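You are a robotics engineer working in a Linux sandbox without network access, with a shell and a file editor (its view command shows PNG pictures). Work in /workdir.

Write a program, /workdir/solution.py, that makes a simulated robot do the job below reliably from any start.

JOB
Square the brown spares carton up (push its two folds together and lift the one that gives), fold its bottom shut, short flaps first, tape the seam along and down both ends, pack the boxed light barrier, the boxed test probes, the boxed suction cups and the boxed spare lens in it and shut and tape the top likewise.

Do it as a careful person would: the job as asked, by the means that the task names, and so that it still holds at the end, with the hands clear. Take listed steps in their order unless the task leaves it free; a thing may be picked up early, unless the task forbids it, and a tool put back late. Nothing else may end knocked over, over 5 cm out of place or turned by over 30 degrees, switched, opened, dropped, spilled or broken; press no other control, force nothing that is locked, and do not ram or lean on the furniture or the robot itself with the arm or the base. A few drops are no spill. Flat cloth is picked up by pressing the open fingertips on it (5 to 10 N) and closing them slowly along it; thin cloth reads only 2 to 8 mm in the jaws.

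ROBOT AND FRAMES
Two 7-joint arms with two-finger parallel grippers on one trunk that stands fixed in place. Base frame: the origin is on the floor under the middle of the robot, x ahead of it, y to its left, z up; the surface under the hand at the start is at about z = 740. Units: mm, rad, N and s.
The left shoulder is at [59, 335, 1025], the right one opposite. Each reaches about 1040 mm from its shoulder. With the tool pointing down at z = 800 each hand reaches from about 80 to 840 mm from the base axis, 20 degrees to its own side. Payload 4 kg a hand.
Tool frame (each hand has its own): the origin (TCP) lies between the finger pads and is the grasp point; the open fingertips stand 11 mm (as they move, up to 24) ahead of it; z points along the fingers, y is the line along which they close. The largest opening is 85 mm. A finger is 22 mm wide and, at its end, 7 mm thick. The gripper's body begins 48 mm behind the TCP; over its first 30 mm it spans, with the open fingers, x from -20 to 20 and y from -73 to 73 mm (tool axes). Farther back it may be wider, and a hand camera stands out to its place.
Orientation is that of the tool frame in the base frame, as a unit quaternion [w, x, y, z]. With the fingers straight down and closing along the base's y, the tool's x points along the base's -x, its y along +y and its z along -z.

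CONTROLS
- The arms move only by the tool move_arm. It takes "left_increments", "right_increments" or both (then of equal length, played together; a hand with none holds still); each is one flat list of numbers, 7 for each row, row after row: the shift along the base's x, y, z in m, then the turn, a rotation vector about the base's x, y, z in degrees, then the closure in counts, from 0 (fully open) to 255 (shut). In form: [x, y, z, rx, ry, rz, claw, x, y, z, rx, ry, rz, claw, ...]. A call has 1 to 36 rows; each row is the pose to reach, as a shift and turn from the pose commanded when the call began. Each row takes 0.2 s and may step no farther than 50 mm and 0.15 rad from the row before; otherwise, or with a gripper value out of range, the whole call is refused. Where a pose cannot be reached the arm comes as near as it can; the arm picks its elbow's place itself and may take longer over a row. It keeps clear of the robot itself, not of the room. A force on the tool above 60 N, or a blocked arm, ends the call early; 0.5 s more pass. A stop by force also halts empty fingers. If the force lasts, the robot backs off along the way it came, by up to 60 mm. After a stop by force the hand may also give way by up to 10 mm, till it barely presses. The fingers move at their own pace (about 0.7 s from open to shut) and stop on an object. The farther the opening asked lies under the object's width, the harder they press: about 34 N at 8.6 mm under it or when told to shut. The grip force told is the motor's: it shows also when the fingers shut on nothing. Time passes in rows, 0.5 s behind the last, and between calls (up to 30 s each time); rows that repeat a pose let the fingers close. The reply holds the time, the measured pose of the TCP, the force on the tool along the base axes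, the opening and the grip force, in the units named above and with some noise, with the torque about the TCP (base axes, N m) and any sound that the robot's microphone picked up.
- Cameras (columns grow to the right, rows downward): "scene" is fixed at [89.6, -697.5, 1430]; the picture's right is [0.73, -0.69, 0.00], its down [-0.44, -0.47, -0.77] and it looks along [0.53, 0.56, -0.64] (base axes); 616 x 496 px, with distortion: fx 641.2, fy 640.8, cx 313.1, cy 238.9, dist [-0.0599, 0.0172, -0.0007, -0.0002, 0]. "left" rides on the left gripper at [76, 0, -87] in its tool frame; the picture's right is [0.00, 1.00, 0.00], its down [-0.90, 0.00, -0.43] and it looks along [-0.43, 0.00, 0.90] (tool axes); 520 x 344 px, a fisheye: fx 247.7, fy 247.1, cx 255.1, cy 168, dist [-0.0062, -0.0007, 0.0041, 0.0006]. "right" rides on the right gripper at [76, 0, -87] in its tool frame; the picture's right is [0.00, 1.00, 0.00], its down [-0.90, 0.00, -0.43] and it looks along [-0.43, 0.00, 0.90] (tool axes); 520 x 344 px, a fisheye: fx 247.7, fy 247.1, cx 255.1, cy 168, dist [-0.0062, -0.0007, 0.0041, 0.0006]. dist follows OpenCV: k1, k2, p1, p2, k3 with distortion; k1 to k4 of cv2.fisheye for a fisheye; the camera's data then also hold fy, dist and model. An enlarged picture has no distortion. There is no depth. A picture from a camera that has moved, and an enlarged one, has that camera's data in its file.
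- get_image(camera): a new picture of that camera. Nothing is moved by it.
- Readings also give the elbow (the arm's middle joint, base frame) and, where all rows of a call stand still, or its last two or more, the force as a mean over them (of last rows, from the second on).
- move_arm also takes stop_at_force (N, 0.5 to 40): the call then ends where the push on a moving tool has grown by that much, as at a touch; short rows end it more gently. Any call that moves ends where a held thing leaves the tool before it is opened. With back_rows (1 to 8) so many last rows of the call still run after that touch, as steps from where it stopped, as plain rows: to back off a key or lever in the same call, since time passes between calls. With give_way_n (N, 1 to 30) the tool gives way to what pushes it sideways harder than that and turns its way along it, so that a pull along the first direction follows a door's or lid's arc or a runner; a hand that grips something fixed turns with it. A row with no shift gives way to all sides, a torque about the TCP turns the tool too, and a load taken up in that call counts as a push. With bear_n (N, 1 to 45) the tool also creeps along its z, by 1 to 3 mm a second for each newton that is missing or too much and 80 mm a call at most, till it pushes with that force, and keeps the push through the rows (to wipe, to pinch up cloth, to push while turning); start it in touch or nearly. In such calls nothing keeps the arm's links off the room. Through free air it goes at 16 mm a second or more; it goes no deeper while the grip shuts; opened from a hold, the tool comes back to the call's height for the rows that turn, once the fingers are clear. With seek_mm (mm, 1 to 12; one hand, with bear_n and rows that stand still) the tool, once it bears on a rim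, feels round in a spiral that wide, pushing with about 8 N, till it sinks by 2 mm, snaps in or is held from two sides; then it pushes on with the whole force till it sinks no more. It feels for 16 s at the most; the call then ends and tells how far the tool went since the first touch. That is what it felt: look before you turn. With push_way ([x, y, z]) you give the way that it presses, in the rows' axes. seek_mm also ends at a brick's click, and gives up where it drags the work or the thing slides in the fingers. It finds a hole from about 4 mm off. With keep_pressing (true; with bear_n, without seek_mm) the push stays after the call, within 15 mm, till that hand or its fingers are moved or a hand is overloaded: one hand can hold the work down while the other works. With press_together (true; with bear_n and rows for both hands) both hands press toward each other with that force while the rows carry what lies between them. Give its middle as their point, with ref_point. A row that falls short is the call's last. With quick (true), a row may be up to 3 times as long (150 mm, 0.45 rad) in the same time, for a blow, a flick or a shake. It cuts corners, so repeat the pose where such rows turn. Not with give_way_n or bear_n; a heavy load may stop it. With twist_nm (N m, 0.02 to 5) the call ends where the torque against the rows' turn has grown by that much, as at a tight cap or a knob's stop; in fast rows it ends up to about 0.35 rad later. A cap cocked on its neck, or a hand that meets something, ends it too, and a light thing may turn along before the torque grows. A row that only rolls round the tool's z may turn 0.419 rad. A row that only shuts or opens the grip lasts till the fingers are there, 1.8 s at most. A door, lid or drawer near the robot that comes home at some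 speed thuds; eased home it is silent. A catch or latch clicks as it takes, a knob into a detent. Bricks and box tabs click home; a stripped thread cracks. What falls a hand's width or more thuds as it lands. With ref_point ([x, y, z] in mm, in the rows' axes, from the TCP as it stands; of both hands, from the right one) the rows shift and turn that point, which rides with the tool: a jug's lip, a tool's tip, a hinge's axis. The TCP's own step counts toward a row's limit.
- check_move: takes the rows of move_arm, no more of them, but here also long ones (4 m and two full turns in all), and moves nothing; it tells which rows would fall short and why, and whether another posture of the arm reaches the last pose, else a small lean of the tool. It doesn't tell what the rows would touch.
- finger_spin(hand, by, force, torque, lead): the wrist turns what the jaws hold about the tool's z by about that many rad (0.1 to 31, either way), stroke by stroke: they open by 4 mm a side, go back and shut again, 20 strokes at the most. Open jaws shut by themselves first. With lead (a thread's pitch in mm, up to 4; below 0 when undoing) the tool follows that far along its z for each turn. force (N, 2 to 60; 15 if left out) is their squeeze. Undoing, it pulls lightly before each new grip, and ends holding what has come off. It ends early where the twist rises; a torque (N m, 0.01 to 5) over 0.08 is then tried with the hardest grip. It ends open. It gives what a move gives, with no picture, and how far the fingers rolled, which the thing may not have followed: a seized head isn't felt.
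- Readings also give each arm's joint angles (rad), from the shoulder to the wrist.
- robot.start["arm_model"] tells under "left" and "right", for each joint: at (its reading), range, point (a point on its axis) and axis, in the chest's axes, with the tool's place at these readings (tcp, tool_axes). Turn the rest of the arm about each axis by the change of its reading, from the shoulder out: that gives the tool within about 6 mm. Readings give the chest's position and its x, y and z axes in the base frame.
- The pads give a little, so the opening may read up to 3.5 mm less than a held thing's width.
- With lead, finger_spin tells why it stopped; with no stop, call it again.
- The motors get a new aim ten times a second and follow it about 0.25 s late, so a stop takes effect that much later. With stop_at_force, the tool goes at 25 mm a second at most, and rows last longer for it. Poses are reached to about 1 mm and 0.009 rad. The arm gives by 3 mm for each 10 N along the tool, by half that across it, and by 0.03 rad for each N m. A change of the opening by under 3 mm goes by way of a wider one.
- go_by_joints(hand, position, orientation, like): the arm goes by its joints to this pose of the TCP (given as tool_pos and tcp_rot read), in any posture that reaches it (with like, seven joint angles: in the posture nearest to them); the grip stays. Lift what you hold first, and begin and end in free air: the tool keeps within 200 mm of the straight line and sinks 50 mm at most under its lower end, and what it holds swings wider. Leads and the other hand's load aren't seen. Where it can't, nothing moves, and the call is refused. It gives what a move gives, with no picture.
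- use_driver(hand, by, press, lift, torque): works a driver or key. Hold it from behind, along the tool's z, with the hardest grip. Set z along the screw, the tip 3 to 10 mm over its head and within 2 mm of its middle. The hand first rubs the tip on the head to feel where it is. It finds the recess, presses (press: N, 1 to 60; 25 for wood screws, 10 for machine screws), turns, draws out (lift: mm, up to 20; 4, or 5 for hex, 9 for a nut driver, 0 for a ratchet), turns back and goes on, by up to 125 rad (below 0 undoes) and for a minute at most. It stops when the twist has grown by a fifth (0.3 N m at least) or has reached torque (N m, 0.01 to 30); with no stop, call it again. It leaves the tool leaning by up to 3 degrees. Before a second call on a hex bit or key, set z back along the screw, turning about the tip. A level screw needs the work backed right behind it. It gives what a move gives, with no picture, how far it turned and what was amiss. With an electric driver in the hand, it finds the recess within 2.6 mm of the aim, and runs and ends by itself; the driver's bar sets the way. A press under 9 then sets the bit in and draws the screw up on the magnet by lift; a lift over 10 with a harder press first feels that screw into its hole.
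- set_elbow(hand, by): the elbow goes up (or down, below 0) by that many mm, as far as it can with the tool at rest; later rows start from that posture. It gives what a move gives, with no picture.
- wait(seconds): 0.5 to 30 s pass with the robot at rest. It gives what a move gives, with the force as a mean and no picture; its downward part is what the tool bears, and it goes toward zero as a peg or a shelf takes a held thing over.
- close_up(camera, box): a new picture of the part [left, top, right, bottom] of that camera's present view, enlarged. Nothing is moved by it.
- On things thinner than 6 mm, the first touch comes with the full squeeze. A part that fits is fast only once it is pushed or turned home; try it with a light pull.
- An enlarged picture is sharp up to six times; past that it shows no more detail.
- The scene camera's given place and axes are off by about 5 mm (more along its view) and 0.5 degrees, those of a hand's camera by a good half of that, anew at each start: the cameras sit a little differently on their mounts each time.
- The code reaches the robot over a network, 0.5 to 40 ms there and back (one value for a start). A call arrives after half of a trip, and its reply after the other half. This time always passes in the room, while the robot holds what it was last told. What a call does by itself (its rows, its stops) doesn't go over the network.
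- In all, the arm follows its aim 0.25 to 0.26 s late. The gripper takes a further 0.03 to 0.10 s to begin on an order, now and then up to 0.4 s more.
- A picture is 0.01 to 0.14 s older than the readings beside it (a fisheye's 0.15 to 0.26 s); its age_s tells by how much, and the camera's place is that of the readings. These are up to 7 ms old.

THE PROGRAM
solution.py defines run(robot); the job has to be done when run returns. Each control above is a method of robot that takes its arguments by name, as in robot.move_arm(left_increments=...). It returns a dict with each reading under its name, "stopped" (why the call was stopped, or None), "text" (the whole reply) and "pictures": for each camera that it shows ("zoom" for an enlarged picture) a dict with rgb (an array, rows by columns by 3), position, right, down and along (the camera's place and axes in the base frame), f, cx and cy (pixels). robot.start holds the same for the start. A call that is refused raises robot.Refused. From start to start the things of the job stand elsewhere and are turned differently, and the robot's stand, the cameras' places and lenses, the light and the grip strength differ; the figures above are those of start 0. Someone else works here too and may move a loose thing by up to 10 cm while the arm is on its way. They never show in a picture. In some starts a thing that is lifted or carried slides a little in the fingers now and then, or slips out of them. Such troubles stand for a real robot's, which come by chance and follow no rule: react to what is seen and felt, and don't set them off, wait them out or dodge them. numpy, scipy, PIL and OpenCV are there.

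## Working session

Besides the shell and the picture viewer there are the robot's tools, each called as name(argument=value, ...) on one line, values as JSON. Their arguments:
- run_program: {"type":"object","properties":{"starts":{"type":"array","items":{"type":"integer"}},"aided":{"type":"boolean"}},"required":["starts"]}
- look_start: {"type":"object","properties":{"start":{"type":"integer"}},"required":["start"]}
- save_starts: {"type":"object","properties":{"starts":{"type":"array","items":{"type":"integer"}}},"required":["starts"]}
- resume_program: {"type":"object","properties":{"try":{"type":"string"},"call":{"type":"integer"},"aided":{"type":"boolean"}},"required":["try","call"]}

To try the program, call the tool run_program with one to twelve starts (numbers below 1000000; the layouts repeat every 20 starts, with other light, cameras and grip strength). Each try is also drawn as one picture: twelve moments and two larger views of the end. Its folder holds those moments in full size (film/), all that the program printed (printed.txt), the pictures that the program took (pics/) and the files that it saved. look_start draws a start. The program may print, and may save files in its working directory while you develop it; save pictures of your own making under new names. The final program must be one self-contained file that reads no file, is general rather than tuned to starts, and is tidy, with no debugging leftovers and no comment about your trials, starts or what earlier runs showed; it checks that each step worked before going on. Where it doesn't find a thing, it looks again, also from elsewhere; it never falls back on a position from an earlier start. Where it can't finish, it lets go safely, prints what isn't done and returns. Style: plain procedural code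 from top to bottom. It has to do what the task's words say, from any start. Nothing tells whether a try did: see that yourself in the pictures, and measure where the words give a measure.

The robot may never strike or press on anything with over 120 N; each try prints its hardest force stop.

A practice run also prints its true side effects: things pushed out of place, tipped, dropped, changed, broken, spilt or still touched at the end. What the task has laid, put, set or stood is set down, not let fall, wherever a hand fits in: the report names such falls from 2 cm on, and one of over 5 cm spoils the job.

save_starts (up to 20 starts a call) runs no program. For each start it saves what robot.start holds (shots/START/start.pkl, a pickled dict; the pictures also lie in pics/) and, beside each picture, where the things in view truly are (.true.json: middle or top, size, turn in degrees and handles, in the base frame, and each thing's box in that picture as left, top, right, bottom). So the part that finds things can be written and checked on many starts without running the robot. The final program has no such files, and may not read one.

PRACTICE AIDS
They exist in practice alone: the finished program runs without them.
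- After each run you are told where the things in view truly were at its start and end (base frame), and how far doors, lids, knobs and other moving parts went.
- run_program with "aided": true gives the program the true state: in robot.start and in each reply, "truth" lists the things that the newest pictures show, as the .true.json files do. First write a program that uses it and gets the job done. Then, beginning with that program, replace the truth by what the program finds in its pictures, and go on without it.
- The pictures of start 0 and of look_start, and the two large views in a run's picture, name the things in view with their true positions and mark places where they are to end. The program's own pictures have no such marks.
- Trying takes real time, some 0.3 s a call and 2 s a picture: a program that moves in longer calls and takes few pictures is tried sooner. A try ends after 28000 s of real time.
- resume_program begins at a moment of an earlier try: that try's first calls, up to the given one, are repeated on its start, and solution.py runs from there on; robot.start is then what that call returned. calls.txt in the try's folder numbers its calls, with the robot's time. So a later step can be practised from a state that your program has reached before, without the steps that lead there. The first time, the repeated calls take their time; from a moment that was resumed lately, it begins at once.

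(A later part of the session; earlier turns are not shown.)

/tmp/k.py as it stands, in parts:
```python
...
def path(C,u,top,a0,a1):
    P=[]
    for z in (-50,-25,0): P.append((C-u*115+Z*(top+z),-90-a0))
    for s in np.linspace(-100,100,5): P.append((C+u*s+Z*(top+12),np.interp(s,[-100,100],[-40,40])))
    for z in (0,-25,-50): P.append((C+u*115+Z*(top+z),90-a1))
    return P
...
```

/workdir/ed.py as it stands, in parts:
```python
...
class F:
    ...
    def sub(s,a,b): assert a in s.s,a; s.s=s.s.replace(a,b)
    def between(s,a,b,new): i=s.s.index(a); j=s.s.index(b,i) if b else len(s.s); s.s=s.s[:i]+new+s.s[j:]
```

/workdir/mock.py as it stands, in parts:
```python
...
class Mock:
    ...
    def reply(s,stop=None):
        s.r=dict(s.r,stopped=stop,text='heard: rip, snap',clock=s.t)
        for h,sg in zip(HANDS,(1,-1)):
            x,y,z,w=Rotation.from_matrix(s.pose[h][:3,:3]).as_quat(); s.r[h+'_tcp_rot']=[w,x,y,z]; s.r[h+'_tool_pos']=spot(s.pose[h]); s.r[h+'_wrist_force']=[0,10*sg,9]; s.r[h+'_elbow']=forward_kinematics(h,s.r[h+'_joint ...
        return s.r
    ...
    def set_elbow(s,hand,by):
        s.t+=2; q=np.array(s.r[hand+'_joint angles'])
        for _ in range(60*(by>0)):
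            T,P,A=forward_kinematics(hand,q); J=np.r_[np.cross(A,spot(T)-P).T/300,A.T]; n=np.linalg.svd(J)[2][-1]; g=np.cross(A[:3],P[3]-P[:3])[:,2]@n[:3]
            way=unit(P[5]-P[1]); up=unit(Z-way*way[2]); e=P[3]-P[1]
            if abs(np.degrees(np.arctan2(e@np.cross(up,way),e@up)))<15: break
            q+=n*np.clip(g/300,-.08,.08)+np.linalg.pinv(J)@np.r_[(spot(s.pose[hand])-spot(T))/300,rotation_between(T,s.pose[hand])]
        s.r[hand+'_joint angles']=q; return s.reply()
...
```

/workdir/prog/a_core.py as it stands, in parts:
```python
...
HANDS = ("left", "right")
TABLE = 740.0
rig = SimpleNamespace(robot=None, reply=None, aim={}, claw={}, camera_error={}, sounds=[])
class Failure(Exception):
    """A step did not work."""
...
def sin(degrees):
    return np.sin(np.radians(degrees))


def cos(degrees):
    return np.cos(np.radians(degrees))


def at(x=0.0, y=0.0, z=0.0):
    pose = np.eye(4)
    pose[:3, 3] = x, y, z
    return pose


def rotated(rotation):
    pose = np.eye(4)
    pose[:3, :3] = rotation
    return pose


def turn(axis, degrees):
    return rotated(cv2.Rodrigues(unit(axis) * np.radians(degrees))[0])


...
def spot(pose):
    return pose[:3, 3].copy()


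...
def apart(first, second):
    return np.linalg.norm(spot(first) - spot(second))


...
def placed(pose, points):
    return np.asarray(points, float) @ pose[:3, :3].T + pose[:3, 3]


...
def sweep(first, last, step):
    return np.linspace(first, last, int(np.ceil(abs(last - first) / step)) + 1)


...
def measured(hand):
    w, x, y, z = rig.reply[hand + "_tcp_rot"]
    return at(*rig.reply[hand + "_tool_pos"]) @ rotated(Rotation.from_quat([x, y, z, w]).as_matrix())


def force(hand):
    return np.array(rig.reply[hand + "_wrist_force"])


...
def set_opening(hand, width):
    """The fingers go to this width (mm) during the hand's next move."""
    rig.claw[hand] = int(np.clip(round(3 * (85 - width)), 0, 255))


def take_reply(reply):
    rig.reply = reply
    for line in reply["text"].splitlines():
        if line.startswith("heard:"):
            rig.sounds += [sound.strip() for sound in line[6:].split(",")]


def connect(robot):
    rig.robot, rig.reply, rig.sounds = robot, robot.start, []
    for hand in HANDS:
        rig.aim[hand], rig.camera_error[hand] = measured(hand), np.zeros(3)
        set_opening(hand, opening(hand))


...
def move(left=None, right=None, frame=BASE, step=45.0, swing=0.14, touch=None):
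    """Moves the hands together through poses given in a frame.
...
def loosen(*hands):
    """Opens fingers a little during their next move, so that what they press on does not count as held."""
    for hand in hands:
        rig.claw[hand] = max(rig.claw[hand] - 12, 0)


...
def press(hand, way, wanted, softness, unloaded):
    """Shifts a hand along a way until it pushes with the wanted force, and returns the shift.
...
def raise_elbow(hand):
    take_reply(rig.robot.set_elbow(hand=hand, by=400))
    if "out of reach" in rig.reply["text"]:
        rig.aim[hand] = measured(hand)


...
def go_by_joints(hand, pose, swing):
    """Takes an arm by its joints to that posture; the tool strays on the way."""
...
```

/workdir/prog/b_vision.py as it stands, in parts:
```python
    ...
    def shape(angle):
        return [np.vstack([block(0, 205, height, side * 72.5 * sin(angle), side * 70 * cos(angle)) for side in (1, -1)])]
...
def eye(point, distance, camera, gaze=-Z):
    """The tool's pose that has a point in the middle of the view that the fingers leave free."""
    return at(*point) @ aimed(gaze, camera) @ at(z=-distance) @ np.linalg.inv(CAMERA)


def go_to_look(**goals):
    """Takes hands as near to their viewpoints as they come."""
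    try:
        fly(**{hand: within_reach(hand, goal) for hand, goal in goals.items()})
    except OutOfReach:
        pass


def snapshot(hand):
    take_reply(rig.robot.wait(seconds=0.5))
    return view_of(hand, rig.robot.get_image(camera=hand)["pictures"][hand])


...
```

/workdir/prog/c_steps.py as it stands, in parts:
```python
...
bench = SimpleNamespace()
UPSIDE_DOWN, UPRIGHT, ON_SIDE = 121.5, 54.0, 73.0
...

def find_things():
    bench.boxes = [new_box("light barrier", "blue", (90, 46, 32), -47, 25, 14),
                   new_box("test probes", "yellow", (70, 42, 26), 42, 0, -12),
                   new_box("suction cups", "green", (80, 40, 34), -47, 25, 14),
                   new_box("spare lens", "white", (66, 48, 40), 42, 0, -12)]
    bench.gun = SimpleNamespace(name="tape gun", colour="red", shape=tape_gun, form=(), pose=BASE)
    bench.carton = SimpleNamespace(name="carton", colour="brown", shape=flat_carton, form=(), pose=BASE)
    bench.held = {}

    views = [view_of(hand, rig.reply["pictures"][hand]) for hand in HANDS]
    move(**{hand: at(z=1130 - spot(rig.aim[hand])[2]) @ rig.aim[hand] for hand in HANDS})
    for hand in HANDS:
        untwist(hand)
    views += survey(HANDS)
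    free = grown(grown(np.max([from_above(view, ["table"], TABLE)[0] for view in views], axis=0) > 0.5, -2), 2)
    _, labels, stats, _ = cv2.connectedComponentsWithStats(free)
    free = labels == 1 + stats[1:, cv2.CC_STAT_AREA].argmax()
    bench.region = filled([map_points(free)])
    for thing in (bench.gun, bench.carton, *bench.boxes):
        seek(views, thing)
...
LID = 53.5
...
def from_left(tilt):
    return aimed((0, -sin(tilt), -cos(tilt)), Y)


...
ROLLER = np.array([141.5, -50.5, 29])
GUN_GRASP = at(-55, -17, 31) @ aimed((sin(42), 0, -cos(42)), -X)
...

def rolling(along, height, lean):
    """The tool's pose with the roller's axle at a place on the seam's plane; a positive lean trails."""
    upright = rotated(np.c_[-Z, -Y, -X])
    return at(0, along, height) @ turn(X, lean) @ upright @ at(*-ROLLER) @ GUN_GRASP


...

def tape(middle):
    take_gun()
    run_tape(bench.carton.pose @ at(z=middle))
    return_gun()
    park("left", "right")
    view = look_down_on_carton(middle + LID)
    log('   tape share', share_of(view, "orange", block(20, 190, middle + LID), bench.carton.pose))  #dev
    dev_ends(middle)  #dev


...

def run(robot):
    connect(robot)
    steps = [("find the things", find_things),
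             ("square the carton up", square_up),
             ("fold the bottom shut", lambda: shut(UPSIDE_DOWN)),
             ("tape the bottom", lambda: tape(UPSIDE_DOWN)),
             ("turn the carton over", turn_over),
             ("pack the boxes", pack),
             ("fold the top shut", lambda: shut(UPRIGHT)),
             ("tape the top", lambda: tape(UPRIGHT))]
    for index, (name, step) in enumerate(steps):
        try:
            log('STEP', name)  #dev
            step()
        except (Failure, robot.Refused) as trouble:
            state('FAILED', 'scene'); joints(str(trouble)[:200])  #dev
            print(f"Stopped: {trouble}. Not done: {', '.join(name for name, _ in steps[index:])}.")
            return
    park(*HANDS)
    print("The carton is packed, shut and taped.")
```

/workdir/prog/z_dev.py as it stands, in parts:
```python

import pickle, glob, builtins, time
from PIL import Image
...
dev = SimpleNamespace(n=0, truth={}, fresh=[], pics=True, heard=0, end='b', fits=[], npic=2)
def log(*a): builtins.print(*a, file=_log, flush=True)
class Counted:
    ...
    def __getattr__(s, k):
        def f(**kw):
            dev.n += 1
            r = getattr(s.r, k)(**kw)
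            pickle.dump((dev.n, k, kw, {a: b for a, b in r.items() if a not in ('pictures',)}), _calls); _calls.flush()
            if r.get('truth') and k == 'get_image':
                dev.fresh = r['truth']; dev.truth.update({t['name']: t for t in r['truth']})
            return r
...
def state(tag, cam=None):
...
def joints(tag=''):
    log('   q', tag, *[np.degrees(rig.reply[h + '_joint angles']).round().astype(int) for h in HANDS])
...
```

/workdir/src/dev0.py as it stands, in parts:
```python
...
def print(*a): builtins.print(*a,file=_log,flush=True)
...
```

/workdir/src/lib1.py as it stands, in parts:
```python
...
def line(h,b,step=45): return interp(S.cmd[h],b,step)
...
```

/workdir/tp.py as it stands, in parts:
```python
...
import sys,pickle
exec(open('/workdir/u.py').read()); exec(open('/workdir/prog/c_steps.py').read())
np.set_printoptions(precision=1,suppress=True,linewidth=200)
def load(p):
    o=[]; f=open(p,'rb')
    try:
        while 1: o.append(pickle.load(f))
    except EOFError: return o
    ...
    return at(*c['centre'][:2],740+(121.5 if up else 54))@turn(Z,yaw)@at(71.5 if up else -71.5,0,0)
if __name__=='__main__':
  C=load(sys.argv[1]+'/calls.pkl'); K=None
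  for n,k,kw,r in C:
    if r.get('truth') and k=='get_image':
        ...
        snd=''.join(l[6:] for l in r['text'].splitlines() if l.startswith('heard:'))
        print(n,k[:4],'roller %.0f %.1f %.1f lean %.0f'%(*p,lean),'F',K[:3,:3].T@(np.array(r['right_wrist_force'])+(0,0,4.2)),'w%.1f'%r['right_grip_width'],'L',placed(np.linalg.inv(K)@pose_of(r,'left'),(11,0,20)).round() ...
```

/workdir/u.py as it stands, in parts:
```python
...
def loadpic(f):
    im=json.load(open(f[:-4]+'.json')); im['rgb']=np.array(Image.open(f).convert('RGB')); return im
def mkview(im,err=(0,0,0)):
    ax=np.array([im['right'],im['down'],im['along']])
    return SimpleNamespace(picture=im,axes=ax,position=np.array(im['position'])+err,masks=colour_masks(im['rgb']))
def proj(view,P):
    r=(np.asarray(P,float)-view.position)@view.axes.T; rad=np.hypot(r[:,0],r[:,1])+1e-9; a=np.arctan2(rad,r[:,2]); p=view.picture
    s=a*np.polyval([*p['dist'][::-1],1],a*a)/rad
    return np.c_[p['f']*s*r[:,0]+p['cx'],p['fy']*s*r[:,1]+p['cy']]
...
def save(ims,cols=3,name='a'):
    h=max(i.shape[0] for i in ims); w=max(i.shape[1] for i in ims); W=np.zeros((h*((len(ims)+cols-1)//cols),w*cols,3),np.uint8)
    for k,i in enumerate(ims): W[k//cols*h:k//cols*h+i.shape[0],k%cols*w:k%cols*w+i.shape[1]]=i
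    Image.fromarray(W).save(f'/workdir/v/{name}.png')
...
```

```bash
cd /workdir && ls runs/050_start42/pics | grep png | tr '\n' ' '; grep -n "get_image" runs/050_start42/calls.txt | sed -n 1,60p | cut -c1-80 | tr '\n' ';'
```

```text
000_left.png 000_right.png 000_scene.png 006_left.png 008_right.png 011_left.png 014_right.png 020_right.png 027_right.png 033_left.png 040_left.png 050_right.png 058_left.png 077_right.png 095_right.png 106_scene.png 108_scene.png 114_left.png 135_right.png 141_scene.png 145_left.png 150_scene.png 158_scene.png 161_right.png 171_right.png 179_right.png 220_scene.png 233_right.png 241_right.png 244_right.png 248_left.png 252_right.png 255_right.png 285_left.png 290_left.png 300_left.png 303_left.png 309_left.png 315_left.png 324_left.png 328_left.png 334_left.png 339_left.png 348_left.png 351_left.png 357_left.png 362_left.png 371_left.png 374_left.png 380_left.png 385_right.png 392_scene.png 396_left.png 400_scene.png 407_scene.png 410_right.png 417_right.png 424_right.png 453_scene.png 465_right.png 474_right.png 480_left.png 486_right.png 5:5 7.0 s get_image;7:7 8.1 s get_image;10:10 10.4 s get_image;12:12 11.5 s get_image;17:17 17.8 s get_image;23:23 25.1 s get_image;28:28 30.8 s get_image;34:34 39.0 s get_image;42:42 48.7 s get_image;49:49 58.0 s get_image;64:64 79.8 s get_image;77:77 107.3 s get_image;86:86 126.8 s get_image;88:88 131.0 s get_image;93:93 142.3 s get_image;110:110 176.5 s get_image;115:115 187.7 s get_image;119:119 193.2 s get_image;123:123 200.6 s get_image;130:130 218.7 s get_image;133:133 220.8 s get_image;142:142 236.9 s get_image;149:149 247.9 s get_image;185:185 339.3 s get_image;197:197 367.6 s get_image;204:204 377.6 s get_image;207:207 379.4 s get_image;211:211 385.3 s get_image;215:215 390.6 s get_image;218:218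 393.1 s get_image;245:245 455.3 s get_image;250:250 461.0 s get_image;259:259 473.7 s get_image;262:262 483.1 s get_image;268:268 490.7 s get_image;273:273 496.7 s get_image;282:282 509.4 s get_image;285:285 519.5 s get_image;291:291 526.7 s get_image;296:296 533.9 s get_image;305:305 545.2 s get_image;307:307 552.7 s get_image;313:313 559.8 s get_image;318:318 566.4 s get_image;327:327 579.3 s get_image;329:329 587.2 s get_image;335:335 595.2 s get_image;340:340 605.0 s get_image;346:346 618.5 s get_image;350:350 623.6 s get_image;354:354 630.6 s get_image;361:361 649.3 s get_image;364:364 651.3 s get_image;371:371 660.6 s get_image;378:378 671.5 s get_image;405:405 744.1 s get_image;417:417 772.7 s get_image;425:425 785.5 s get_image;431:431 794.1 s get_image;437:437 801.7 s get_image;
```

```bash
cd /workdir && cat > /tmp/gunview.py <<'E'
exec(open('/workdir/u.py').read()); exec(open('/workdir/prog/c_steps.py').read())
im=loadpic('/workdir/runs/050_start42/pics/179_right.png'); v=mkview(im)
G=at(489,-516,740)@turn(Z,10)
outs=[]
for h in (53,):
    xs,ys=np.meshgrid(np.arange(-170,180,0.35),np.arange(90,-90,-0.35))
    P=placed(G,np.c_[xs.ravel(),ys.ravel(),np.full(xs.size,h)])
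    uv=proj(v,P).astype(np.float32).reshape(*xs.shape,2)
    o=cv2.remap(im['rgb'],uv[...,0],uv[...,1],cv2.INTER_CUBIC).copy()
    for x in range(-150,180,50):
        c=int((x+170)/.35); cv2.line(o,(c,0),(c,o.shape[0]),(255,255,255),1); cv2.putText(o,str(x),(c+2,12),0,.4,(0,0,0))
    for y in range(-50,90,50):
        r=int((90-y)/.35); cv2.line(o,(0,r),(o.shape[1],r),(255,255,255),1); cv2.putText(o,str(y),(2,r-2),0,.4,(0,0,0))
    outs.append(o)
save(outs,1)
E
python3 /tmp/gunview.py
```

```text
(no output)
```

View /workdir/v/a.png

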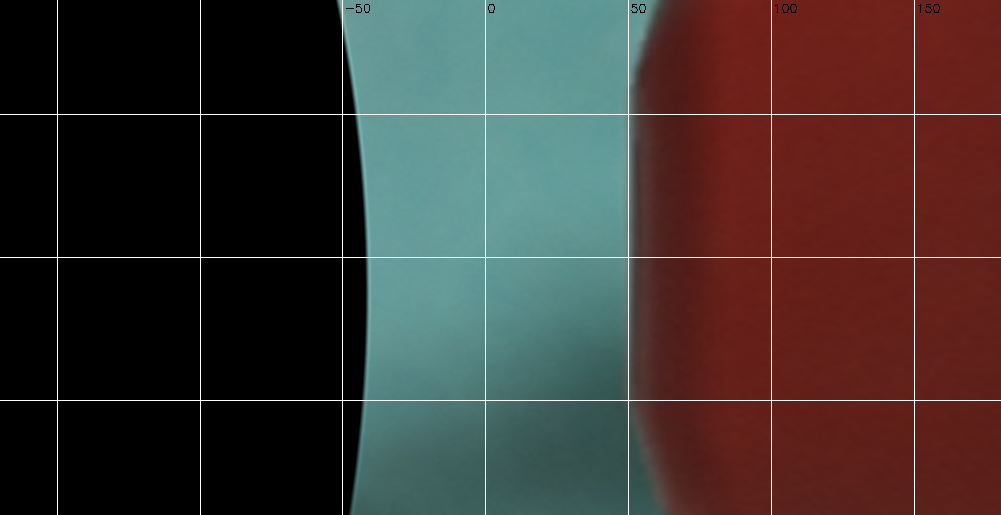

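```bash
cd /workdir && sed -i 's/179_right/171_right/' /tmp/gunview.py && python3 /tmp/gunview.py
```

```text
(no output)
```

View /workdir/v/a.png

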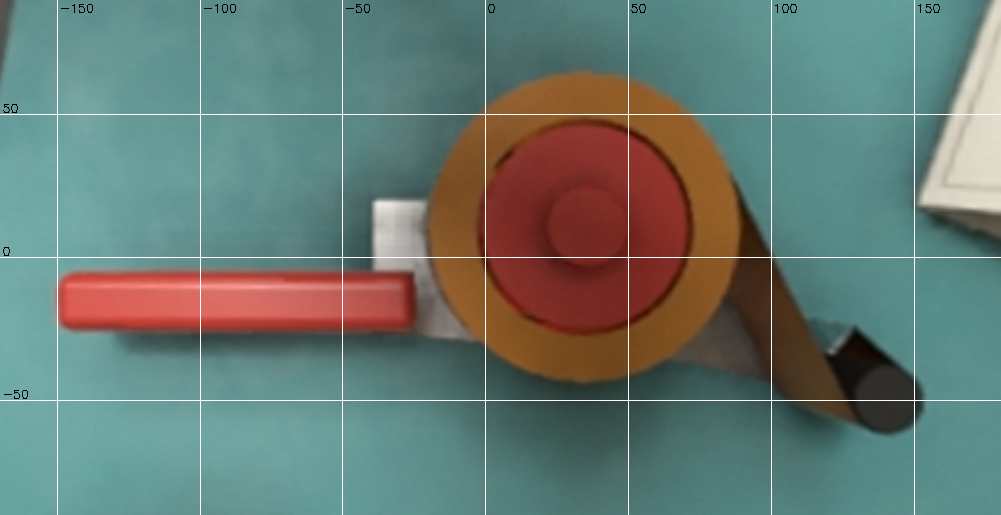

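```bash
cd /workdir && cat >> prog/z_dev.py <<'E'
def load_calls(p):
    o = []; f = open(p + '/calls.pkl', 'rb')
    try:
        while 1: o.append(pickle.load(f))
    except EOFError: return o
def pose_in(r, h):
    w, x, y, z = r[h + '_tcp_rot']; return at(*r[h + '_tool_pos']) @ rotated(Rotation.from_quat([x, y, z, w]).as_matrix())
def aims_of(C):
    aim, claw, out = {}, {}, {}
    for n, k, kw, r, *rest in C:
        if rest: aim = dict(rest[0]['aim']); claw = dict(rest[0]['claw'])
        if k == 'move_arm':
            stop = r['stopped'] or ''.join(l for l in r['text'].splitlines() if 'out of reach' in l)
            for h in HANDS:
                inc = kw.get(h + '_increments')
                if inc:
                    R = np.reshape(inc, (-1, 7)); row = R[(int(stop.split('row ')[1].split()[0].strip(':,')) if 'row ' in stop else len(R)) - 1]; claw[h] = int(row[6])
                    if h in aim: aim[h] = at(*spot(aim[h]) + row[:3] * 1000) @ rotated(Rotation.from_rotvec(np.radians(row[3:6])).as_matrix() @ aim[h][:3, :3])
                if h not in aim or r['stopped'] or h + ' hand out of reach' in stop: aim[h] = pose_in(r, h)
        elif k == 'go_by_joints':
            w, x, y, z = kw['orientation']; aim[kw['hand']] = at(*kw['position']) @ rotated(Rotation.from_quat([x, y, z, w]).as_matrix())
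        elif k == 'set_elbow' and 'out of reach' in r['text']: aim[kw['hand']] = pose_in(r, kw['hand'])
        out[n] = dict(aim), dict(claw)
    return out
def bench_state():
    b = {k: v for k, v in vars(bench).items() if k not in ('boxes', 'gun', 'carton', 'held', 'free', 'region')}
    things = [*getattr(bench, 'boxes', []), *[getattr(bench, k) for k in ('gun', 'carton') if hasattr(bench, k)]]
    if hasattr(bench, 'free') and not os.path.exists('maps.pkl'): pickle.dump((bench.free, bench.region), open('maps.pkl', 'wb'))
    return dict(aim=dict(rig.aim), claw=dict(rig.claw), err=dict(rig.camera_error), bench=b, things={t.name: {k: v for k, v in vars(t).items() if k != 'shape'} for t in things}, held={h: t.name for h, t in getattr(bench, 'held', {}).items()})
def restore(robot, run, call):
    """the program's state as it was just before call + 1"""
    p = '/workdir/runs/' + run; C = load_calls(p); dev.aided = bool(robot.start.get('truth'))
    connect(Counted(robot)); dev.n = call; list_things()
    nxt = [c for c in C if c[0] == call + 1][0]
    if len(nxt) > 4:
        s = nxt[4]; rig.aim.update(s['aim']); rig.camera_error.update(s['err']); vars(bench).update(s['bench'])
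        rig.claw.update(aims_of(C)[call][1]); bench.free, bench.region = pickle.load(open(p + '/maps.pkl', 'rb'))
        for t in (*bench.boxes, bench.gun, bench.carton):
            vars(t).update(s['things'][t.name]); bench.held.update({h: t for h, name in s['held'].items() if name == t.name})
    else:
        a, c = aims_of(C)[call]; rig.aim.update(a); rig.claw.update(c)
E
python3 - <<'E'
from ed import F
with F('prog/z_dev.py') as f:
    f.sub("import pickle, glob, builtins, time","import os, pickle, glob, builtins, time")
    f.sub("""            r = getattr(s.r, k)(**kw)
""","""            before = bench_state()
            r = getattr(s.r, k)(**kw)
""")
    f.sub("if a not in ('pictures',)}), _calls)","if a not in ('pictures',)}, before), _calls)")
with F('prog/c_steps.py') as f:
    f.sub('''def find_things():
    bench.boxes''','''def list_things():
    bench.boxes''')
    f.sub('''    bench.held = {}

    views =''','''    bench.held = {}


def find_things():
    views =''')
    f.sub('''    connect(robot)
    steps''','''    connect(robot)
    list_things()
    steps''')
with F('tp.py') as f:
    f.sub("for n,k,kw,r in C:","A=aims_of(C)\n  for n,k,kw,r,*_ in C:")
    f.sub("if __name__","src=open('/workdir/prog/z_dev.py').read(); exec(src[src.index('def pose_in'):src.index('def bench_state')])\nif __name__")
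    f.sub("        snd=","        Gc=np.linalg.inv(K)@A[n][0]['right']@np.linalg.inv(GUN_GRASP); pc=placed(Gc,ROLLER)\n        snd=")
    f.sub("print(n,k[:4],'roller","print(n,k[:4],'cmd %.1f %.1f'%(*pc[1:],),'roller")
E
grep -n "find_things\|list_things" mock.py; python3 tp.py runs/050_start42 149 184 | cut -c1-110; python3 - <<'E'
import pickle
for f in pickle.load(open('/workdir/runs/050_start42/fits.pkl','rb')):
    import numpy as np
    print(f['name'][:8], f['pose'][:2,3].round(1), np.degrees(np.arctan2(f['pose'][1,0],f['pose'][0,0])).round(1), end=' | ')
E
grep -n "felt\|gun up" runs/050_start42/log.txt
```

```text
149 carton [ 463.1 -204.5  861.5] 15.0
150 move cmd -190.6 90.0 roller -0 -191.0 89.9 lean 45 F [ 0.1 -0.4 -0.5] w21.9 L [-5. 65. 51.] [-2.  1. 14.] 
151 go_b cmd -190.6 90.0 roller 1 -191.0 90.2 lean 45 F [-0.3  0.7  0.1] w21.9 L [-5. 65. 51.] [-1.  1. 15.] 
152 move cmd -135.6 -0.0 roller -2 -135.4 0.2 lean 45 F [-0.4  0.1  0. ] w21.9 L [-5. 65. 51.] [-1.  1. 14.] 
153 move cmd -107.6 -0.0 roller 1 -117.3 -3.2 lean 54 F [ 0.1 -9.3  0.6] w21.9 L [-5. 65. 51.] [-2.  2. 15.] 
154 move cmd -110.0 -0.0 roller 1 -117.1 -3.4 lean 54 F [ 0.3 -5.6  0.1] w21.9 L [-5. 65. 51.] [-1.  3. 15.] 
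155 move cmd -110.0 30.0 roller -0 -115.8 26.5 lean 54 F [-0.3 -5.3 -0.6] w21.9 L [-4. 65. 50.] [-1.  3. 14.] 
156 move cmd -98.0 60.5 roller -1 -102.9 62.5 lean -16 F [-0.4 -2.4  3. ] w21.9 L [-4. 63. 49.] [-2.  1. 15.] 
157 move cmd -98.0 57.5 roller -0 -104.9 59.8 lean -17 F [-0.8 -3.6  3.3] w21.9 L [-4. 63. 49.] [-0.  1. 14.] 
158 move cmd -98.0 54.7 roller -0 -105.6 59.1 lean -17 F [-1.  -3.5  5.7] w21.9 L [-4. 63. 49.] [-0.  1. 14.] 
159 move cmd -98.0 53.0 roller 0 -106.8 58.1 lean -17 F [ 0.3 -4.3  7.1] w21.9 L [-4. 63. 49.] [-1. -0. 14.] 
160 move cmd 12.0 53.0 roller 4 2.3 64.5 lean -12 F [ 0.2 -1.9 19.4] w24.3 L [-4. 63. 49.] [-1.  4. 15.]  rip
161 move cmd 12.0 53.0 roller 6 7.1 64.2 lean -11 F [-0.3 -1.8 18.7] w22.1 L [150. 128. 106.] [-0.  0.  0.]  r
162 go_b cmd 12.0 53.0 roller 6 7.5 64.2 lean -11 F [ 0.6 -1.4 18.4] w22.1 L [149. 127. 106.] [-0. -1. -1.] 
163 move cmd 82.0 53.0 roller 2 78.2 61.2 lean -32 F [-0.3 -1.1 12.2] w23.1 L [149. 127. 106.] [ 0. -0. -0.]  
164 move cmd 82.0 53.0 roller -0 78.4 60.5 lean -32 F [-0.7 -0.4 10.8] w23.1 L [ 40. -19.  51.] [ 0.  4. 23.] 
165 set_ cmd 78.5 60.4 roller 1 78.5 60.4 lean -32 F [-0.  -0.4 14.2] w23.1 L [ 40. -19.  51.] [-0.  3. 22.] 
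166 move cmd 78.5 63.0 roller 0 78.8 60.6 lean -31 F [ 0.4 -1.2 10.4] w23.1 L [ 40. -19.  51.] [-1.  3. 23.] 
167 move cmd 93.0 55.6 roller -0 90.2 57.1 lean -34 F [ 1.5  0.3 14.3] w24.1 L [ 40. -19.  51.] [ 1.  4. 23.] 
168 move cmd 97.0 55.6 roller -0 93.9 56.7 lean -34 F [ 0.5 -1.4 13.2] w24.1 L [ 40. -19.  51.] [ 0.  3. 23.] 
169 move cmd 101.0 55.6 roller -0 96.8 56.9 lean -34 F [ 0.6 -1.4 13.6] w24.1 L [ 40. -19.  51.] [-1.  4. 22.]
170 move cmd 105.0 55.6 roller -1 102.3 56.2 lean -34 F [ 0.  -1.8 13. ] w24.1 L [ 40. -19.  51.] [-0.  5. 22.
171 move cmd 109.0 55.6 roller -1 105.9 56.1 lean -34 F [-0.1 -1.5 12.7] w24.1 L [ 40. -19.  51.] [ 0.  3. 21.
172 move cmd 113.0 55.6 roller -1 109.3 56.0 lean -34 F [ 0.8 -1.3 13.5] w24.1 L [ 40. -19.  51.] [ 0.  4. 22.
173 move cmd 117.0 55.6 roller -1 114.0 56.1 lean -34 F [-0.2 -0.4 12.5] w24.1 L [ 40. -19.  51.] [ 1.  4. 22.
174 move cmd 121.0 55.6 roller -1 118.2 55.8 lean -33 F [ 0.5 -1.1 12.7] w24.1 L [ 40. -19.  51.] [ 1.  3. 22.
175 move cmd 125.0 55.6 roller -1 122.2 56.2 lean -34 F [ 1.1 -0.6 11.9] w24.1 L [ 40. -19.  51.] [-1.  3. 21.
176 move cmd 129.0 55.6 roller -2 134.5 47.9 lean -31 F [0.3 0.7 0.1] w22.1 L [ 40. -19.  51.] [ 1.  4. 23.] 
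177 move cmd 124.0 -4.9 roller -2 130.2 -16.0 lean -50 F [-0.7  4.   0.3] w22.1 L [ 40. -20.  51.] [ 1.  1. 21
178 move cmd 127.0 -4.9 roller -1 131.1 -12.8 lean -38 F [1.3 0.6 0.6] w22.1 L [ 40. -21.  50.] [-0.  2. 22.] 
179 move cmd 130.9 -4.9 roller -2 142.9 -10.8 lean -28 F [0.7 6.9 3.8] w22.1 L [ 40. -22.  49.] [-0.  3. 22.] 
180 move cmd 134.6 -4.9 roller -1 148.0 -7.7 lean -17 F [0.5 8.  7.3] w22.1 L [ 38. -23.  48.] [ 1. -2. 22.] 
181 move cmd 137.6 -4.9 roller -4 153.6 -5.6 lean -7 F [-3.7 11.9  9.6] w22.1 L [ 39. -24.  47.] [ 4. -4. 20.]
182 move cmd 140.0 -4.9 roller -3 166.4 3.9 lean 3 F [-3.8 21.6 23.2] w22.1 L [ 38. -28.  45.] [  1. -11.  17.
183 move cmd 177.0 125.1 roller -3 180.9 119.2 lean -19 F [ 0.6  0.6 -0.2] w22.1 L [ 36. -25.  46.] [-0. -5. 1
184 move cmd 177.0 125.1 roller -2 180.9 119.2 lean -18 F [-0.3  0.4 -0.6] w22.1 L [149. 230. 253.] [ 0. -0. -
tape gun [ 487.4 -516.2] 9.8 | tape gun [ 490.9 -516.1] 9.7 | boxed te [363.2 149.9] 37.3 | boxed te [360.9 149.9] 37.4 | carton [ 528.8 -251.8] 0.6 | boxed li [484.9  -2.5] -18.7 | carton [ 528.6 -251.3] 0.8 | carton [ 475.6 -225. ] -0.1 | carton [ 473.3 -158. ] -5.2 | carton [ 451.4 -188.7] 12.8 | carton [ 459.9 -212.7] 14.0 | carton [ 462.6 -205.3] 15.2 | tape gun [ 489. -516.] 9.7 | tape gun [ 487.4 -517.4] 9.2 | carton [ 469.7 -232. ] 19.5 | carton [ 469.8 -231.5] 19.6 | carton [ 470.  -231.9] 19.3 | carton [ 469.8 -232. ] 19.0 | carton [ 455.6 -189.5] 8.9 | boxed li [567.9  83.5] 161.6 | carton [ 455.5 -189.7] 8.8 | boxed te [361.8 149.9] 37.6 | carton [ 456.  -189.5] 8.5 | boxed su [707.2  22.7] -23.4 | carton [ 455.9 -189.5] 8.5 | boxed sp [503.1 186.7] 42.7 | carton [ 455.9 -189.7] 8.5 | carton [ 454.3 -188.9] 8.5 | carton [ 455.9 -191.2] 6.9 | carton [ 458.2 -186.5] 7.6 | tape gun [ 487.2 -517.2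] 9.1 | tape gun [ 488.6 -518.7] 9.0 | carton [ 458.7 -184.8] 7.0 | carton [ 459.1 -184.7] 7.1 | 49:gun up    t248 #149  F [-1.4  0.6 15.5] [ 0.1 -0.2 -4.2] w 56 22 
62:   felt [ 0.6 -2.3 -7.5] [-0.4  0.  -4.2]
164:gun up    t672 #378  F [-1.4  0.3 13.5] [-0.3  0.3 -4.4] w 56 22 
177:   felt [ 0.2 -1.3 -6.8] [-1.4  0.4 -4.1]
```

```bash
cd /workdir && python3 - <<'E'
import pickle
f=open('/workdir/runs/050_start42/calls.pkl','rb'); o=[]
try:
    while 1: o.append(pickle.load(f))
except EOFError: pass
seen=set()
for n,k,kw,r in o:
    if k=='set_elbow':
        L=[l for l in r['text'].splitlines() if not l.split(':')[0].startswith(('left_','right_','clock','chest'))]
        print(n,kw,r['stopped'],L[:3])
E
sed -n 1,60p mock.py
```

```text
82 {'hand': 'left', 'by': 400} None ['left hand out of reach, approached as far as the arm can: row 1']
83 {'hand': 'right', 'by': 400} None ['right hand out of reach, approached as far as the arm can: row 1']
97 {'hand': 'left', 'by': 400} None ['left hand out of reach, approached as far as the arm can: row 1']
98 {'hand': 'right', 'by': 400} None ['right hand out of reach, approached as far as the arm can: row 1']
112 {'hand': 'left', 'by': 400} None ['left hand out of reach, approached as far as the arm can: row 1']
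113 {'hand': 'right', 'by': 400} None ['right hand out of reach, approached as far as the arm can: row 1']
135 {'hand': 'right', 'by': 400} None ['right hand out of reach, approached as far as the arm can: row 1']
145 {'hand': 'right', 'by': 400} None ['right hand out of reach, approached as far as the arm can: row 1']
165 {'hand': 'right', 'by': 400} None ['right hand out of reach, approached as far as the arm can: row 1']
187 {'hand': 'right', 'by': 400} None ['right hand out of reach, approached as far as the arm can: row 1']
201 {'hand': 'right', 'by': 400} None ['right hand out of reach, approached as far as the arm can: row 1']
222 {'hand': 'left', 'by': 400} None ['left hand out of reach, approached as far as the arm can: row 1']
223 {'hand': 'right', 'by': 400} None ['right hand out of reach, approached as far as the arm can: row 1']
241 {'hand': 'right', 'by': 400} None ['right hand out of reach, approached as far as the arm can: row 1']
343 {'hand': 'left', 'by': 400} None ['left hand out of reach, approached as far as the arm can: row 1']
344 {'hand': 'right', 'by': 400} None ['right hand out of reach, approached as far as the arm can: row 1']
374 {'hand': 'right', 'by': 400} None ['right hand out of reach, approached as far as the arm can: row 1']
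394 {'hand': 'right', 'by': 400} None ['right hand out of reach, approached as far as the arm can: row 1']
407 {'hand': 'right', 'by': 400} None ['right hand out of reach, approached as far as the arm can: row 1']
421 {'hand': 'right', 'by': 400} None ['right hand out of reach, approached as far as the arm can: row 1']
# kinematic smoke test: no physics, things are where the truth files say
import os,sys,json,glob,pickle,numpy as np
os.makedirs('/tmp/mock',exist_ok=True); os.chdir('/tmp/mock')
exec(open('/workdir/solution.py').read())
class Mock:
    class Refused(Exception): pass
    def __init__(s,st):
        s.start=pickle.load(open(f'/workdir/shots/{st}/start.pkl','rb')); s.start['text']=''; s.r=dict(s.start); s.pose={}; s.t=0; s.warn=set()
        rig.reply=s.start
        for h in HANDS: s.pose[h]=measured(h)
    def reply(s,stop=None):
        s.r=dict(s.r,stopped=stop,text='heard: rip, snap',clock=s.t)
        for h,sg in zip(HANDS,(1,-1)):
            x,y,z,w=Rotation.from_matrix(s.pose[h][:3,:3]).as_quat(); s.r[h+'_tcp_rot']=[w,x,y,z]; s.r[h+'_tool_pos']=spot(s.pose[h]); s.r[h+'_wrist_force']=[0,10*sg,9]; s.r[h+'_elbow']=forward_kinematics(h,s.r[h+'_joint angles'])[1][3]
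        return s.r
    def move_arm(s,stop_at_force=None,**k):
        import inspect
        for h in HANDS:
            if h+'_increments' not in k: continue
            rows=np.reshape(k[h+'_increments'],(-1,7)); assert len(rows)<=36; last=s.pose[h]; P=[]
            for r in rows:
                p=at(*(spot(s.pose[h])+r[:3]*1000))@rotated(Rotation.from_rotvec(np.radians(r[3:6])).as_matrix()@s.pose[h][:3,:3]); P.append(p)
                rv=rotation_between(last,p); assert apart(last,p)<=50.01 and (np.linalg.norm(rv)<=.1501 or abs(rv@p[:3,2])>.999*np.linalg.norm(rv) and np.linalg.norm(rv)<.419),(apart(last,p),rv)
                d=np.linalg.norm(from_shoulder(h,p)); last=p
                if wrist_bend(h,p)>111: s.warn.add((h,'J6',[f.function for f in inspect.stack() if f.function not in('move_arm','f','send_rows','move','travel','fly','move_one','go_to_look','locate')][0]))
                if not 250<d<730: s.warn.add((h,'far' if d>500 else 'near',[f.function for f in inspect.stack() if f.function not in('move_arm','f','send_rows','move','travel','fly','move_one')][0]))
            a0=rig.aim[h]; keep=rig.reply; q=np.array(s.r[h+'_joint angles']); fn=[f.function for f in inspect.stack() if f.function not in('move_arm','f','send_rows','move','travel','fly','move_one','go_to_look','locate','roll','grip','press')][0]
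            for p in P:
                rig.reply={h+'_joint angles':q}; q=joints_after(h,[p]); rig.aim[h]=p; d=np.degrees(q)
                for j in (0,2,4,6):
                    if abs(d[j])>170: s.warn.add((h,'J%d'%(j+1),fn))
                if abs(d[1])>110: s.warn.add((h,'J2',fn))
                if abs(d[5])>115 or d[5]<-5: s.warn.add((h,'J6' if d[5]>0 else 'J6-',fn))
            rig.aim[h]=a0; rig.reply=keep
            if os.environ.get('V') and h in os.environ['V']: print(fn,h[0],np.degrees(q).round().astype(int))
            s.r[h+'_joint angles']=q; s.pose[h]=last; s.r[h+'_grip_width']=85-rows[-1,6]/3
        s.t+=.2*len(rows)+.5
        return s.reply('stopped in row %d: the force changed by as much as was asked'%len(rows) if stop_at_force and len(rows)<36 and rows[-1,2]<0 and 'take_box' not in [f.function for f in inspect.stack()] else None)
    def wait(s,seconds): s.t+=seconds; return s.reply()
    def set_elbow(s,hand,by):
        s.t+=2; q=np.array(s.r[hand+'_joint angles'])
        for _ in range(60*(by>0)):
            T,P,A=forward_kinematics(hand,q); J=np.r_[np.cross(A,spot(T)-P).T/300,A.T]; n=np.linalg.svd(J)[2][-1]; g=np.cross(A[:3],P[3]-P[:3])[:,2]@n[:3]
            way=unit(P[5]-P[1]); up=unit(Z-way*way[2]); e=P[3]-P[1]
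            if abs(np.degrees(np.arctan2(e@np.cross(up,way),e@up)))<15: break
            q+=n*np.clip(g/300,-.08,.08)+np.linalg.pinv(J)@np.r_[(spot(s.pose[hand])-spot(T))/300,rotation_between(T,s.pose[hand])]
        s.r[hand+'_joint angles']=q; return s.reply()
    def go_by_joints(s,hand,position,orientation,like):
        s.warn.add((hand,'byjoints',__import__('inspect').stack()[3].function+'/'+__import__('inspect').stack()[4].function+'/'+__import__('inspect').stack()[5].function)) if 'untwist' in [f.function for f in __import__('inspect').stack()] else 0; s.r[hand+'_joint angles']=np.array(like,float); rig.reply=s.r; a=at(*position)@rotated(Rotation.from_quat([*orientation[1:],orientation[0]]).as_matrix()); s.pose[hand]=a; rig.aim[hand]=forward_kinematics(hand,like)[0]; s.r[hand+'_joint angles']=joints_after(hand,[a]); return s.reply()
    def get_image(s,camera): return s.start
_snap={}
def snapshot(hand):
    if hand not in _snap: _snap[hand]=view_of(hand,rig.robot.start['pictures'][hand])
    return _snap[hand]
def refit(view,thing): return True
def holds_box(box): return True
def holds_gun(): return True
def share_of(*a): return 1.0
def press(*a): return BASE
def dev_ends(m): pass
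```

```bash
cd /workdir && python3 - <<'E'
from ed import F
with F('prog/a_core.py') as f:
    f.sub('''    take_reply(rig.robot.set_elbow(hand=hand, by=400))
    if "out of reach" in rig.reply["text"]:
        rig.aim[hand] = measured(hand)
''','''    before = measured(hand)
    take_reply(rig.robot.set_elbow(hand=hand, by=400))
    if apart(measured(hand), before) > 2:
        rig.aim[hand] = measured(hand) @ np.linalg.inv(before) @ rig.aim[hand]
''')
with F('prog/z_dev.py') as f:
    f.sub("""        elif k == 'set_elbow' and 'out of reach' in r['text']: aim[kw['hand']] = pose_in(r, kw['hand'])
""","")
with F('prog/c_steps.py') as f:
    f.between('def rolling(along','def tape(middle):','''def rolling(along, height, lean, facing=0.0, push=0.0):
    """The tool's pose with the roller's axle at a place in the seam's plane.

    lean is the handle's angle and facing that of the carton's face, both from the vertical toward
    the right. The hand goes as much farther as the gun gives when it pushes on that face.
    """
    give = push * np.array([0.45 * cos(facing - lean), -1.35 * sin(facing - lean), 0])
    return at(0, along, height) @ turn(X, lean) @ rotated(np.c_[-Z, -Y, -X]) @ at(*give - ROLLER) @ GUN_GRASP


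def on_top(along, lean, push=8):
    return rolling(along, LID + 12, lean, 0, push)


def on_wall(side, height, lean, push=6):
    return rolling(side * 115, height, lean, -side * 90, push)


def round_edge(side, slope, lean, push=5):
    return rolling(side * (99 + 16 * sin(slope)), LID - 4 + 16 * cos(slope), lean, -side * slope, push)


def roll(carton, poses, **options):
    """Moves the gun while the left hand holds the carton."""
    loosen("left")
    move(np.linalg.inv(carton) @ rig.aim["left"] @ at(z=1), poses, carton, **options)


def start_tape(carton, weight):
    """Sticks the tape's end on the right wall; returns the carton's frame as felt there."""
    for lean in (42, 48, 35, 55):
        roll(carton, [rolling(-128, -10, lean)] + [on_wall(-1, -5, lean)] * 3, step=[20, 5, 5, 5])
        carton = press("right", carton[:3, 1], 6, 0.8, weight) @ carton
        rig.sounds = []
        dev.heard = 0  #dev
        roll(carton, on_wall(-1, 32, lean), step=5)
        state('start %d' % lean)  #dev
        if "rip" in rig.sounds and "snap" not in rig.sounds:
            return carton
        move(right=rolling(-128, 32, lean), frame=carton, step=9)
    raise Failure("the tape does not stick")


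def tape_over_top(carton, weight):
    """Rolls over the first edge to the middle of the seam; returns the carton's frame as felt on top."""
    path = [round_edge(-1, slope, slope * 0.6 - 12) for slope in sweep(90, 0, 7.5)]
    roll(carton, path + [on_top(-78, -12)] * 3, step=6)
    state('corner')  #dev
    carton = press("right", -Z, 8, 0.5, weight) @ carton
    rig.sounds = []
    dev.heard = 0  #dev
    roll(carton, on_top(15, -10), step=9)
    state('middle')  #dev
    if "rip" not in rig.sounds:
        raise Failure("the tape has come off")
    return carton


def steadying(lift):
    """The left hand behind the gun, reaching over the carton from its far side."""
    return at(40, -15, LID + lift) @ turn(Z, -40) @ from_left(55) @ at(-11, 0, -20)


def change_hold(carton):
    """The left hand lets the gun pass and takes hold behind it, with its elbow out of the right arm's way."""
    hold = np.linalg.inv(carton) @ rig.aim["left"]
    loosen("left")
    move([at(z=27) @ hold, at(40, 70, 47) @ hold, at(110, 145) @ steadying(60)], frame=carton, step=[8, 30, 45])
    state('let go'); joints()  #dev
    set_opening("left", 56)
    go_by_joints("left", rig.aim["left"], 55)
    move(right=on_top(80, -30), frame=carton, step=9)
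    state('alone'); joints()  #dev
    move([steadying(25), steadying(-12)], frame=carton, step=[45, 7])
    state('steady'); joints()  #dev
    raise_elbow("right")
    state('raised'); joints()  #dev


def tape_last_wall(carton, weight):
    """Rolls over the last edge and down the left wall, and cuts the tape there."""
    path = [round_edge(1, slope, -30 - slope / 4) for slope in sweep(0, 90, 10)]
    roll(carton, path + [on_wall(1, 35, -53)] * 3, step=5)
    state('edge')  #dev
    carton = press("right", -carton[:3, 1], 6, 0.8, weight) @ carton
    rig.sounds = []
    dev.heard = 0  #dev
    roll(carton, on_wall(1, -18, -53), step=5)
    state('last wall')  #dev
    for lean in (-44, -38, -32, -26, -20):
        blade = 25 * cos(lean) + 11.5 * sin(lean)
        roll(carton, rolling(103 + max(blade, 12), -18, lean, -90, 5), step=5, swing=0.06)
        state('cut %d' % lean)  #dev
        if "snap" in rig.sounds:
            break
    roll(carton, [at(0, 30, 10) @ np.linalg.inv(carton) @ rig.aim["right"], rolling(160, 130, -20)], step=[8, 30])


def run_tape(carton):
    """Runs one strip up the right end, along the seam and down the left end, and cuts it."""
    move(right=rolling(-190, 90, 42), frame=carton)
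    go_by_joints("right", rig.aim["right"], 8)
    move(right=[rolling(-135, -10, 42)] * 4, frame=carton)
    weight = force("right")
    felt = tape_over_top(start_tape(carton, weight), weight)
    log('   felt', spot(felt) - spot(carton), weight)  #dev
    change_hold(felt)
    tape_last_wall(felt, weight)
    loosen("left")
    move([steadying(25), at(110, 245) @ steadying(200)], frame=carton, step=[8, 45])
    state('free', 'scene')  #dev
    move(right=rolling(-190, 130, 40), frame=carton)
    joints('via')  #dev
    raise_elbow("right")
    joints('raised')  #dev


''')
open('prog/x1.py','w').write('''
def run(robot):
    restore(robot, '050_start42', 149)
    bench.carton.pose = at(462.6, -205.3, TABLE) @ turn(Z, 15.2); K = bench.carton.pose @ at(z=UPSIDE_DOWN)
    dev.tags += ('corner', 'middle', 'let go', 'alone', 'steady', 'edge', 'last wall')
    try: run_tape(K)
    except Failure as e: log('FAIL', e)
    set_opening('left', 85); move(at(z=1100 - spot(rig.aim['left'])[2]) @ rig.aim['left']); raise_elbow('left')
    go_to_look(left=K @ eye((0, 103, 20), 260, Y, (0, -1, -0.8))); snapshot('left')
''')
E
./mk.sh a_core.py b_vision.py c_steps.py z_dev.py x1.py
```

```text
(no output)
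```

resume_program(try="050_start42", call=149, aided=true)

```text
start 42: the program ran to its end; ended at 344 s after 41 calls; force stops 0; side effects: sp gun is still touched; picture: runs/051_start42/film.png
truly, at the start (base frame, mm): brown spares carton middle [528.0, -181.0, 742.0], turned -89.0 degrees; boxed light barrier middle [484.0, -2.0, 756.0], turned 161.0 degrees; brown spares carton inside top [483.0, -181.0, 813.0], turned -89.0 degrees; boxed test probes middle [361.0, 150.0, 753.0], turned 37.0 degrees; boxed suction cups middle [706.0, 23.0, 757.0], turned -24.0 degrees; boxed spare lens middle [502.0, 187.0, 760.0], turned -48.0 degrees; brown spares carton back bottom flap middle [444.0, -322.0, 751.0], turned to 0.0 degrees (shut 90.0, open 0.0); brown spares carton back wall middle [530.0, -321.0, 751.0], turned to 178.0 degrees (shut 90.0, open 0.0); brown spares carton front bottom flap middle [441.0, -182.0, 742.0], turned to 0.0 degrees (shut 90.0, open 0.0); brown spares carton left bottom flap middle [445.0, -152.0, 748.0], turned to 0.0 degrees (shut 90.0, open 0.0); brown spares carton left wall middle [527.0, -151.0, 748.0], turned to 2.0 degrees (shut 90.0, open 0.0); brown spares carton right bottom flap middle [448.0, -352.0, 744.0], turned to -0.0 degrees (shut 90.0, open 0.0); brown spares carton right wall middle [530.0, -351.0, 744.0], turned to 2.0 degrees (shut 90.0, open 0.0); brown spares carton back top flap middle [616.0, -319.0, 751.0], turned to 0.0 degrees (shut 90.0, open 0.0); brown spares carton front top flap middle [614.0, -179.0, 742.0], turned to 0.0 degrees (shut 90.0, open 0.0); brown spares carton left top flap middle [610.0, -149.0, 748.0], turned to 0.0 degrees (shut 90.0, open 0.0)
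truly, at the end (base frame, mm): brown spares carton middle [396.0, -241.0, 861.0], turned -73.0 degrees; boxed light barrier middle [567.0, 84.0, 756.0], turned 161.0 degrees; brown spares carton inside top [464.0, -221.0, 906.0], turned -73.0 degrees; boxed test probes middle [361.0, 150.0, 753.0], turned 37.0 degrees; boxed suction cups middle [706.0, 23.0, 757.0], turned -24.0 degrees; boxed spare lens middle [502.0, 187.0, 760.0], turned -48.0 degrees; red tape gun middle [541.0, -517.0, 1070.0], turned 120.0 degrees; brown spares carton left bottom flap middle [445.0, -159.0, 908.0], turned to 89.9 degrees (shut 90.0, open 0.0); brown spares carton left wall middle [436.0, -125.0, 861.0], turned to 88.3 degrees (shut 90.0, open 0.0); brown spares carton front bottom flap middle [430.0, -231.0, 912.0], turned to 90.2 degrees (shut 90.0, open 0.0); brown spares carton back bottom flap middle [500.0, -214.0, 912.0], turned to 90.3 degrees (shut 90.0, open 0.0); brown spares carton left top flap middle [436.0, -125.0, 779.0], turned to 0.0 degrees (shut 90.0, open 0.0); brown spares carton back wall middle [534.0, -204.0, 861.0], turned to 91.7 degrees (shut 90.0, open 0.0); brown spares carton right bottom flap middle [485.0, -286.0, 908.0], turned to 89.9 degrees (shut 90.0, open 0.0); brown spares carton back top flap middle [534.0, -204.0, 775.0], turned to 0.1 degrees (shut 90.0, open 0.0); brown spares carton front top flap middle [396.0, -241.0, 775.0], turned to 0.4 degrees (shut 90.0, open 0.0)
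truly, parts that move: brown spares carton back bottom flap turns from 90 (shut) to 0 (open) degrees: 0 at the start, -1 to 90.3 on the way, 90.3 at the end; brown spares carton back wall turns from 90 (shut) to 0 (open) degrees: 178 at the start, 84.2 to 178 on the way, 91.7 at the end; brown spares carton front bottom flap turns from 90 (shut) to 0 (open) degrees: 0 at the start, -0.8 to 90.3 on the way, 90.2 at the end; brown spares carton left bottom flap turns from 90 (shut) to 0 (open) degrees: 0 at the start, 0 to 95.3 on the way, 89.9 at the end; brown spares carton left wall turns from 90 (shut) to 0 (open) degrees: 2 at the start, 2 to 95.8 on the way, 88.3 at the end; brown spares carton right bottom flap turns from 90 (shut) to 0 (open) degrees: -0 at the start, -0 to 93.5 on the way, 89.9 at the end; brown spares carton right wall turns from 90 (shut) to 0 (open) degrees: 2 at the start, 2 to 95.8 on the way, 88.3 at the end; brown spares carton back top flap turns from 90 (shut) to 0 (open) degrees: 0 at the start, -0.6 to 2.6 on the way, 0.1 at the end
```

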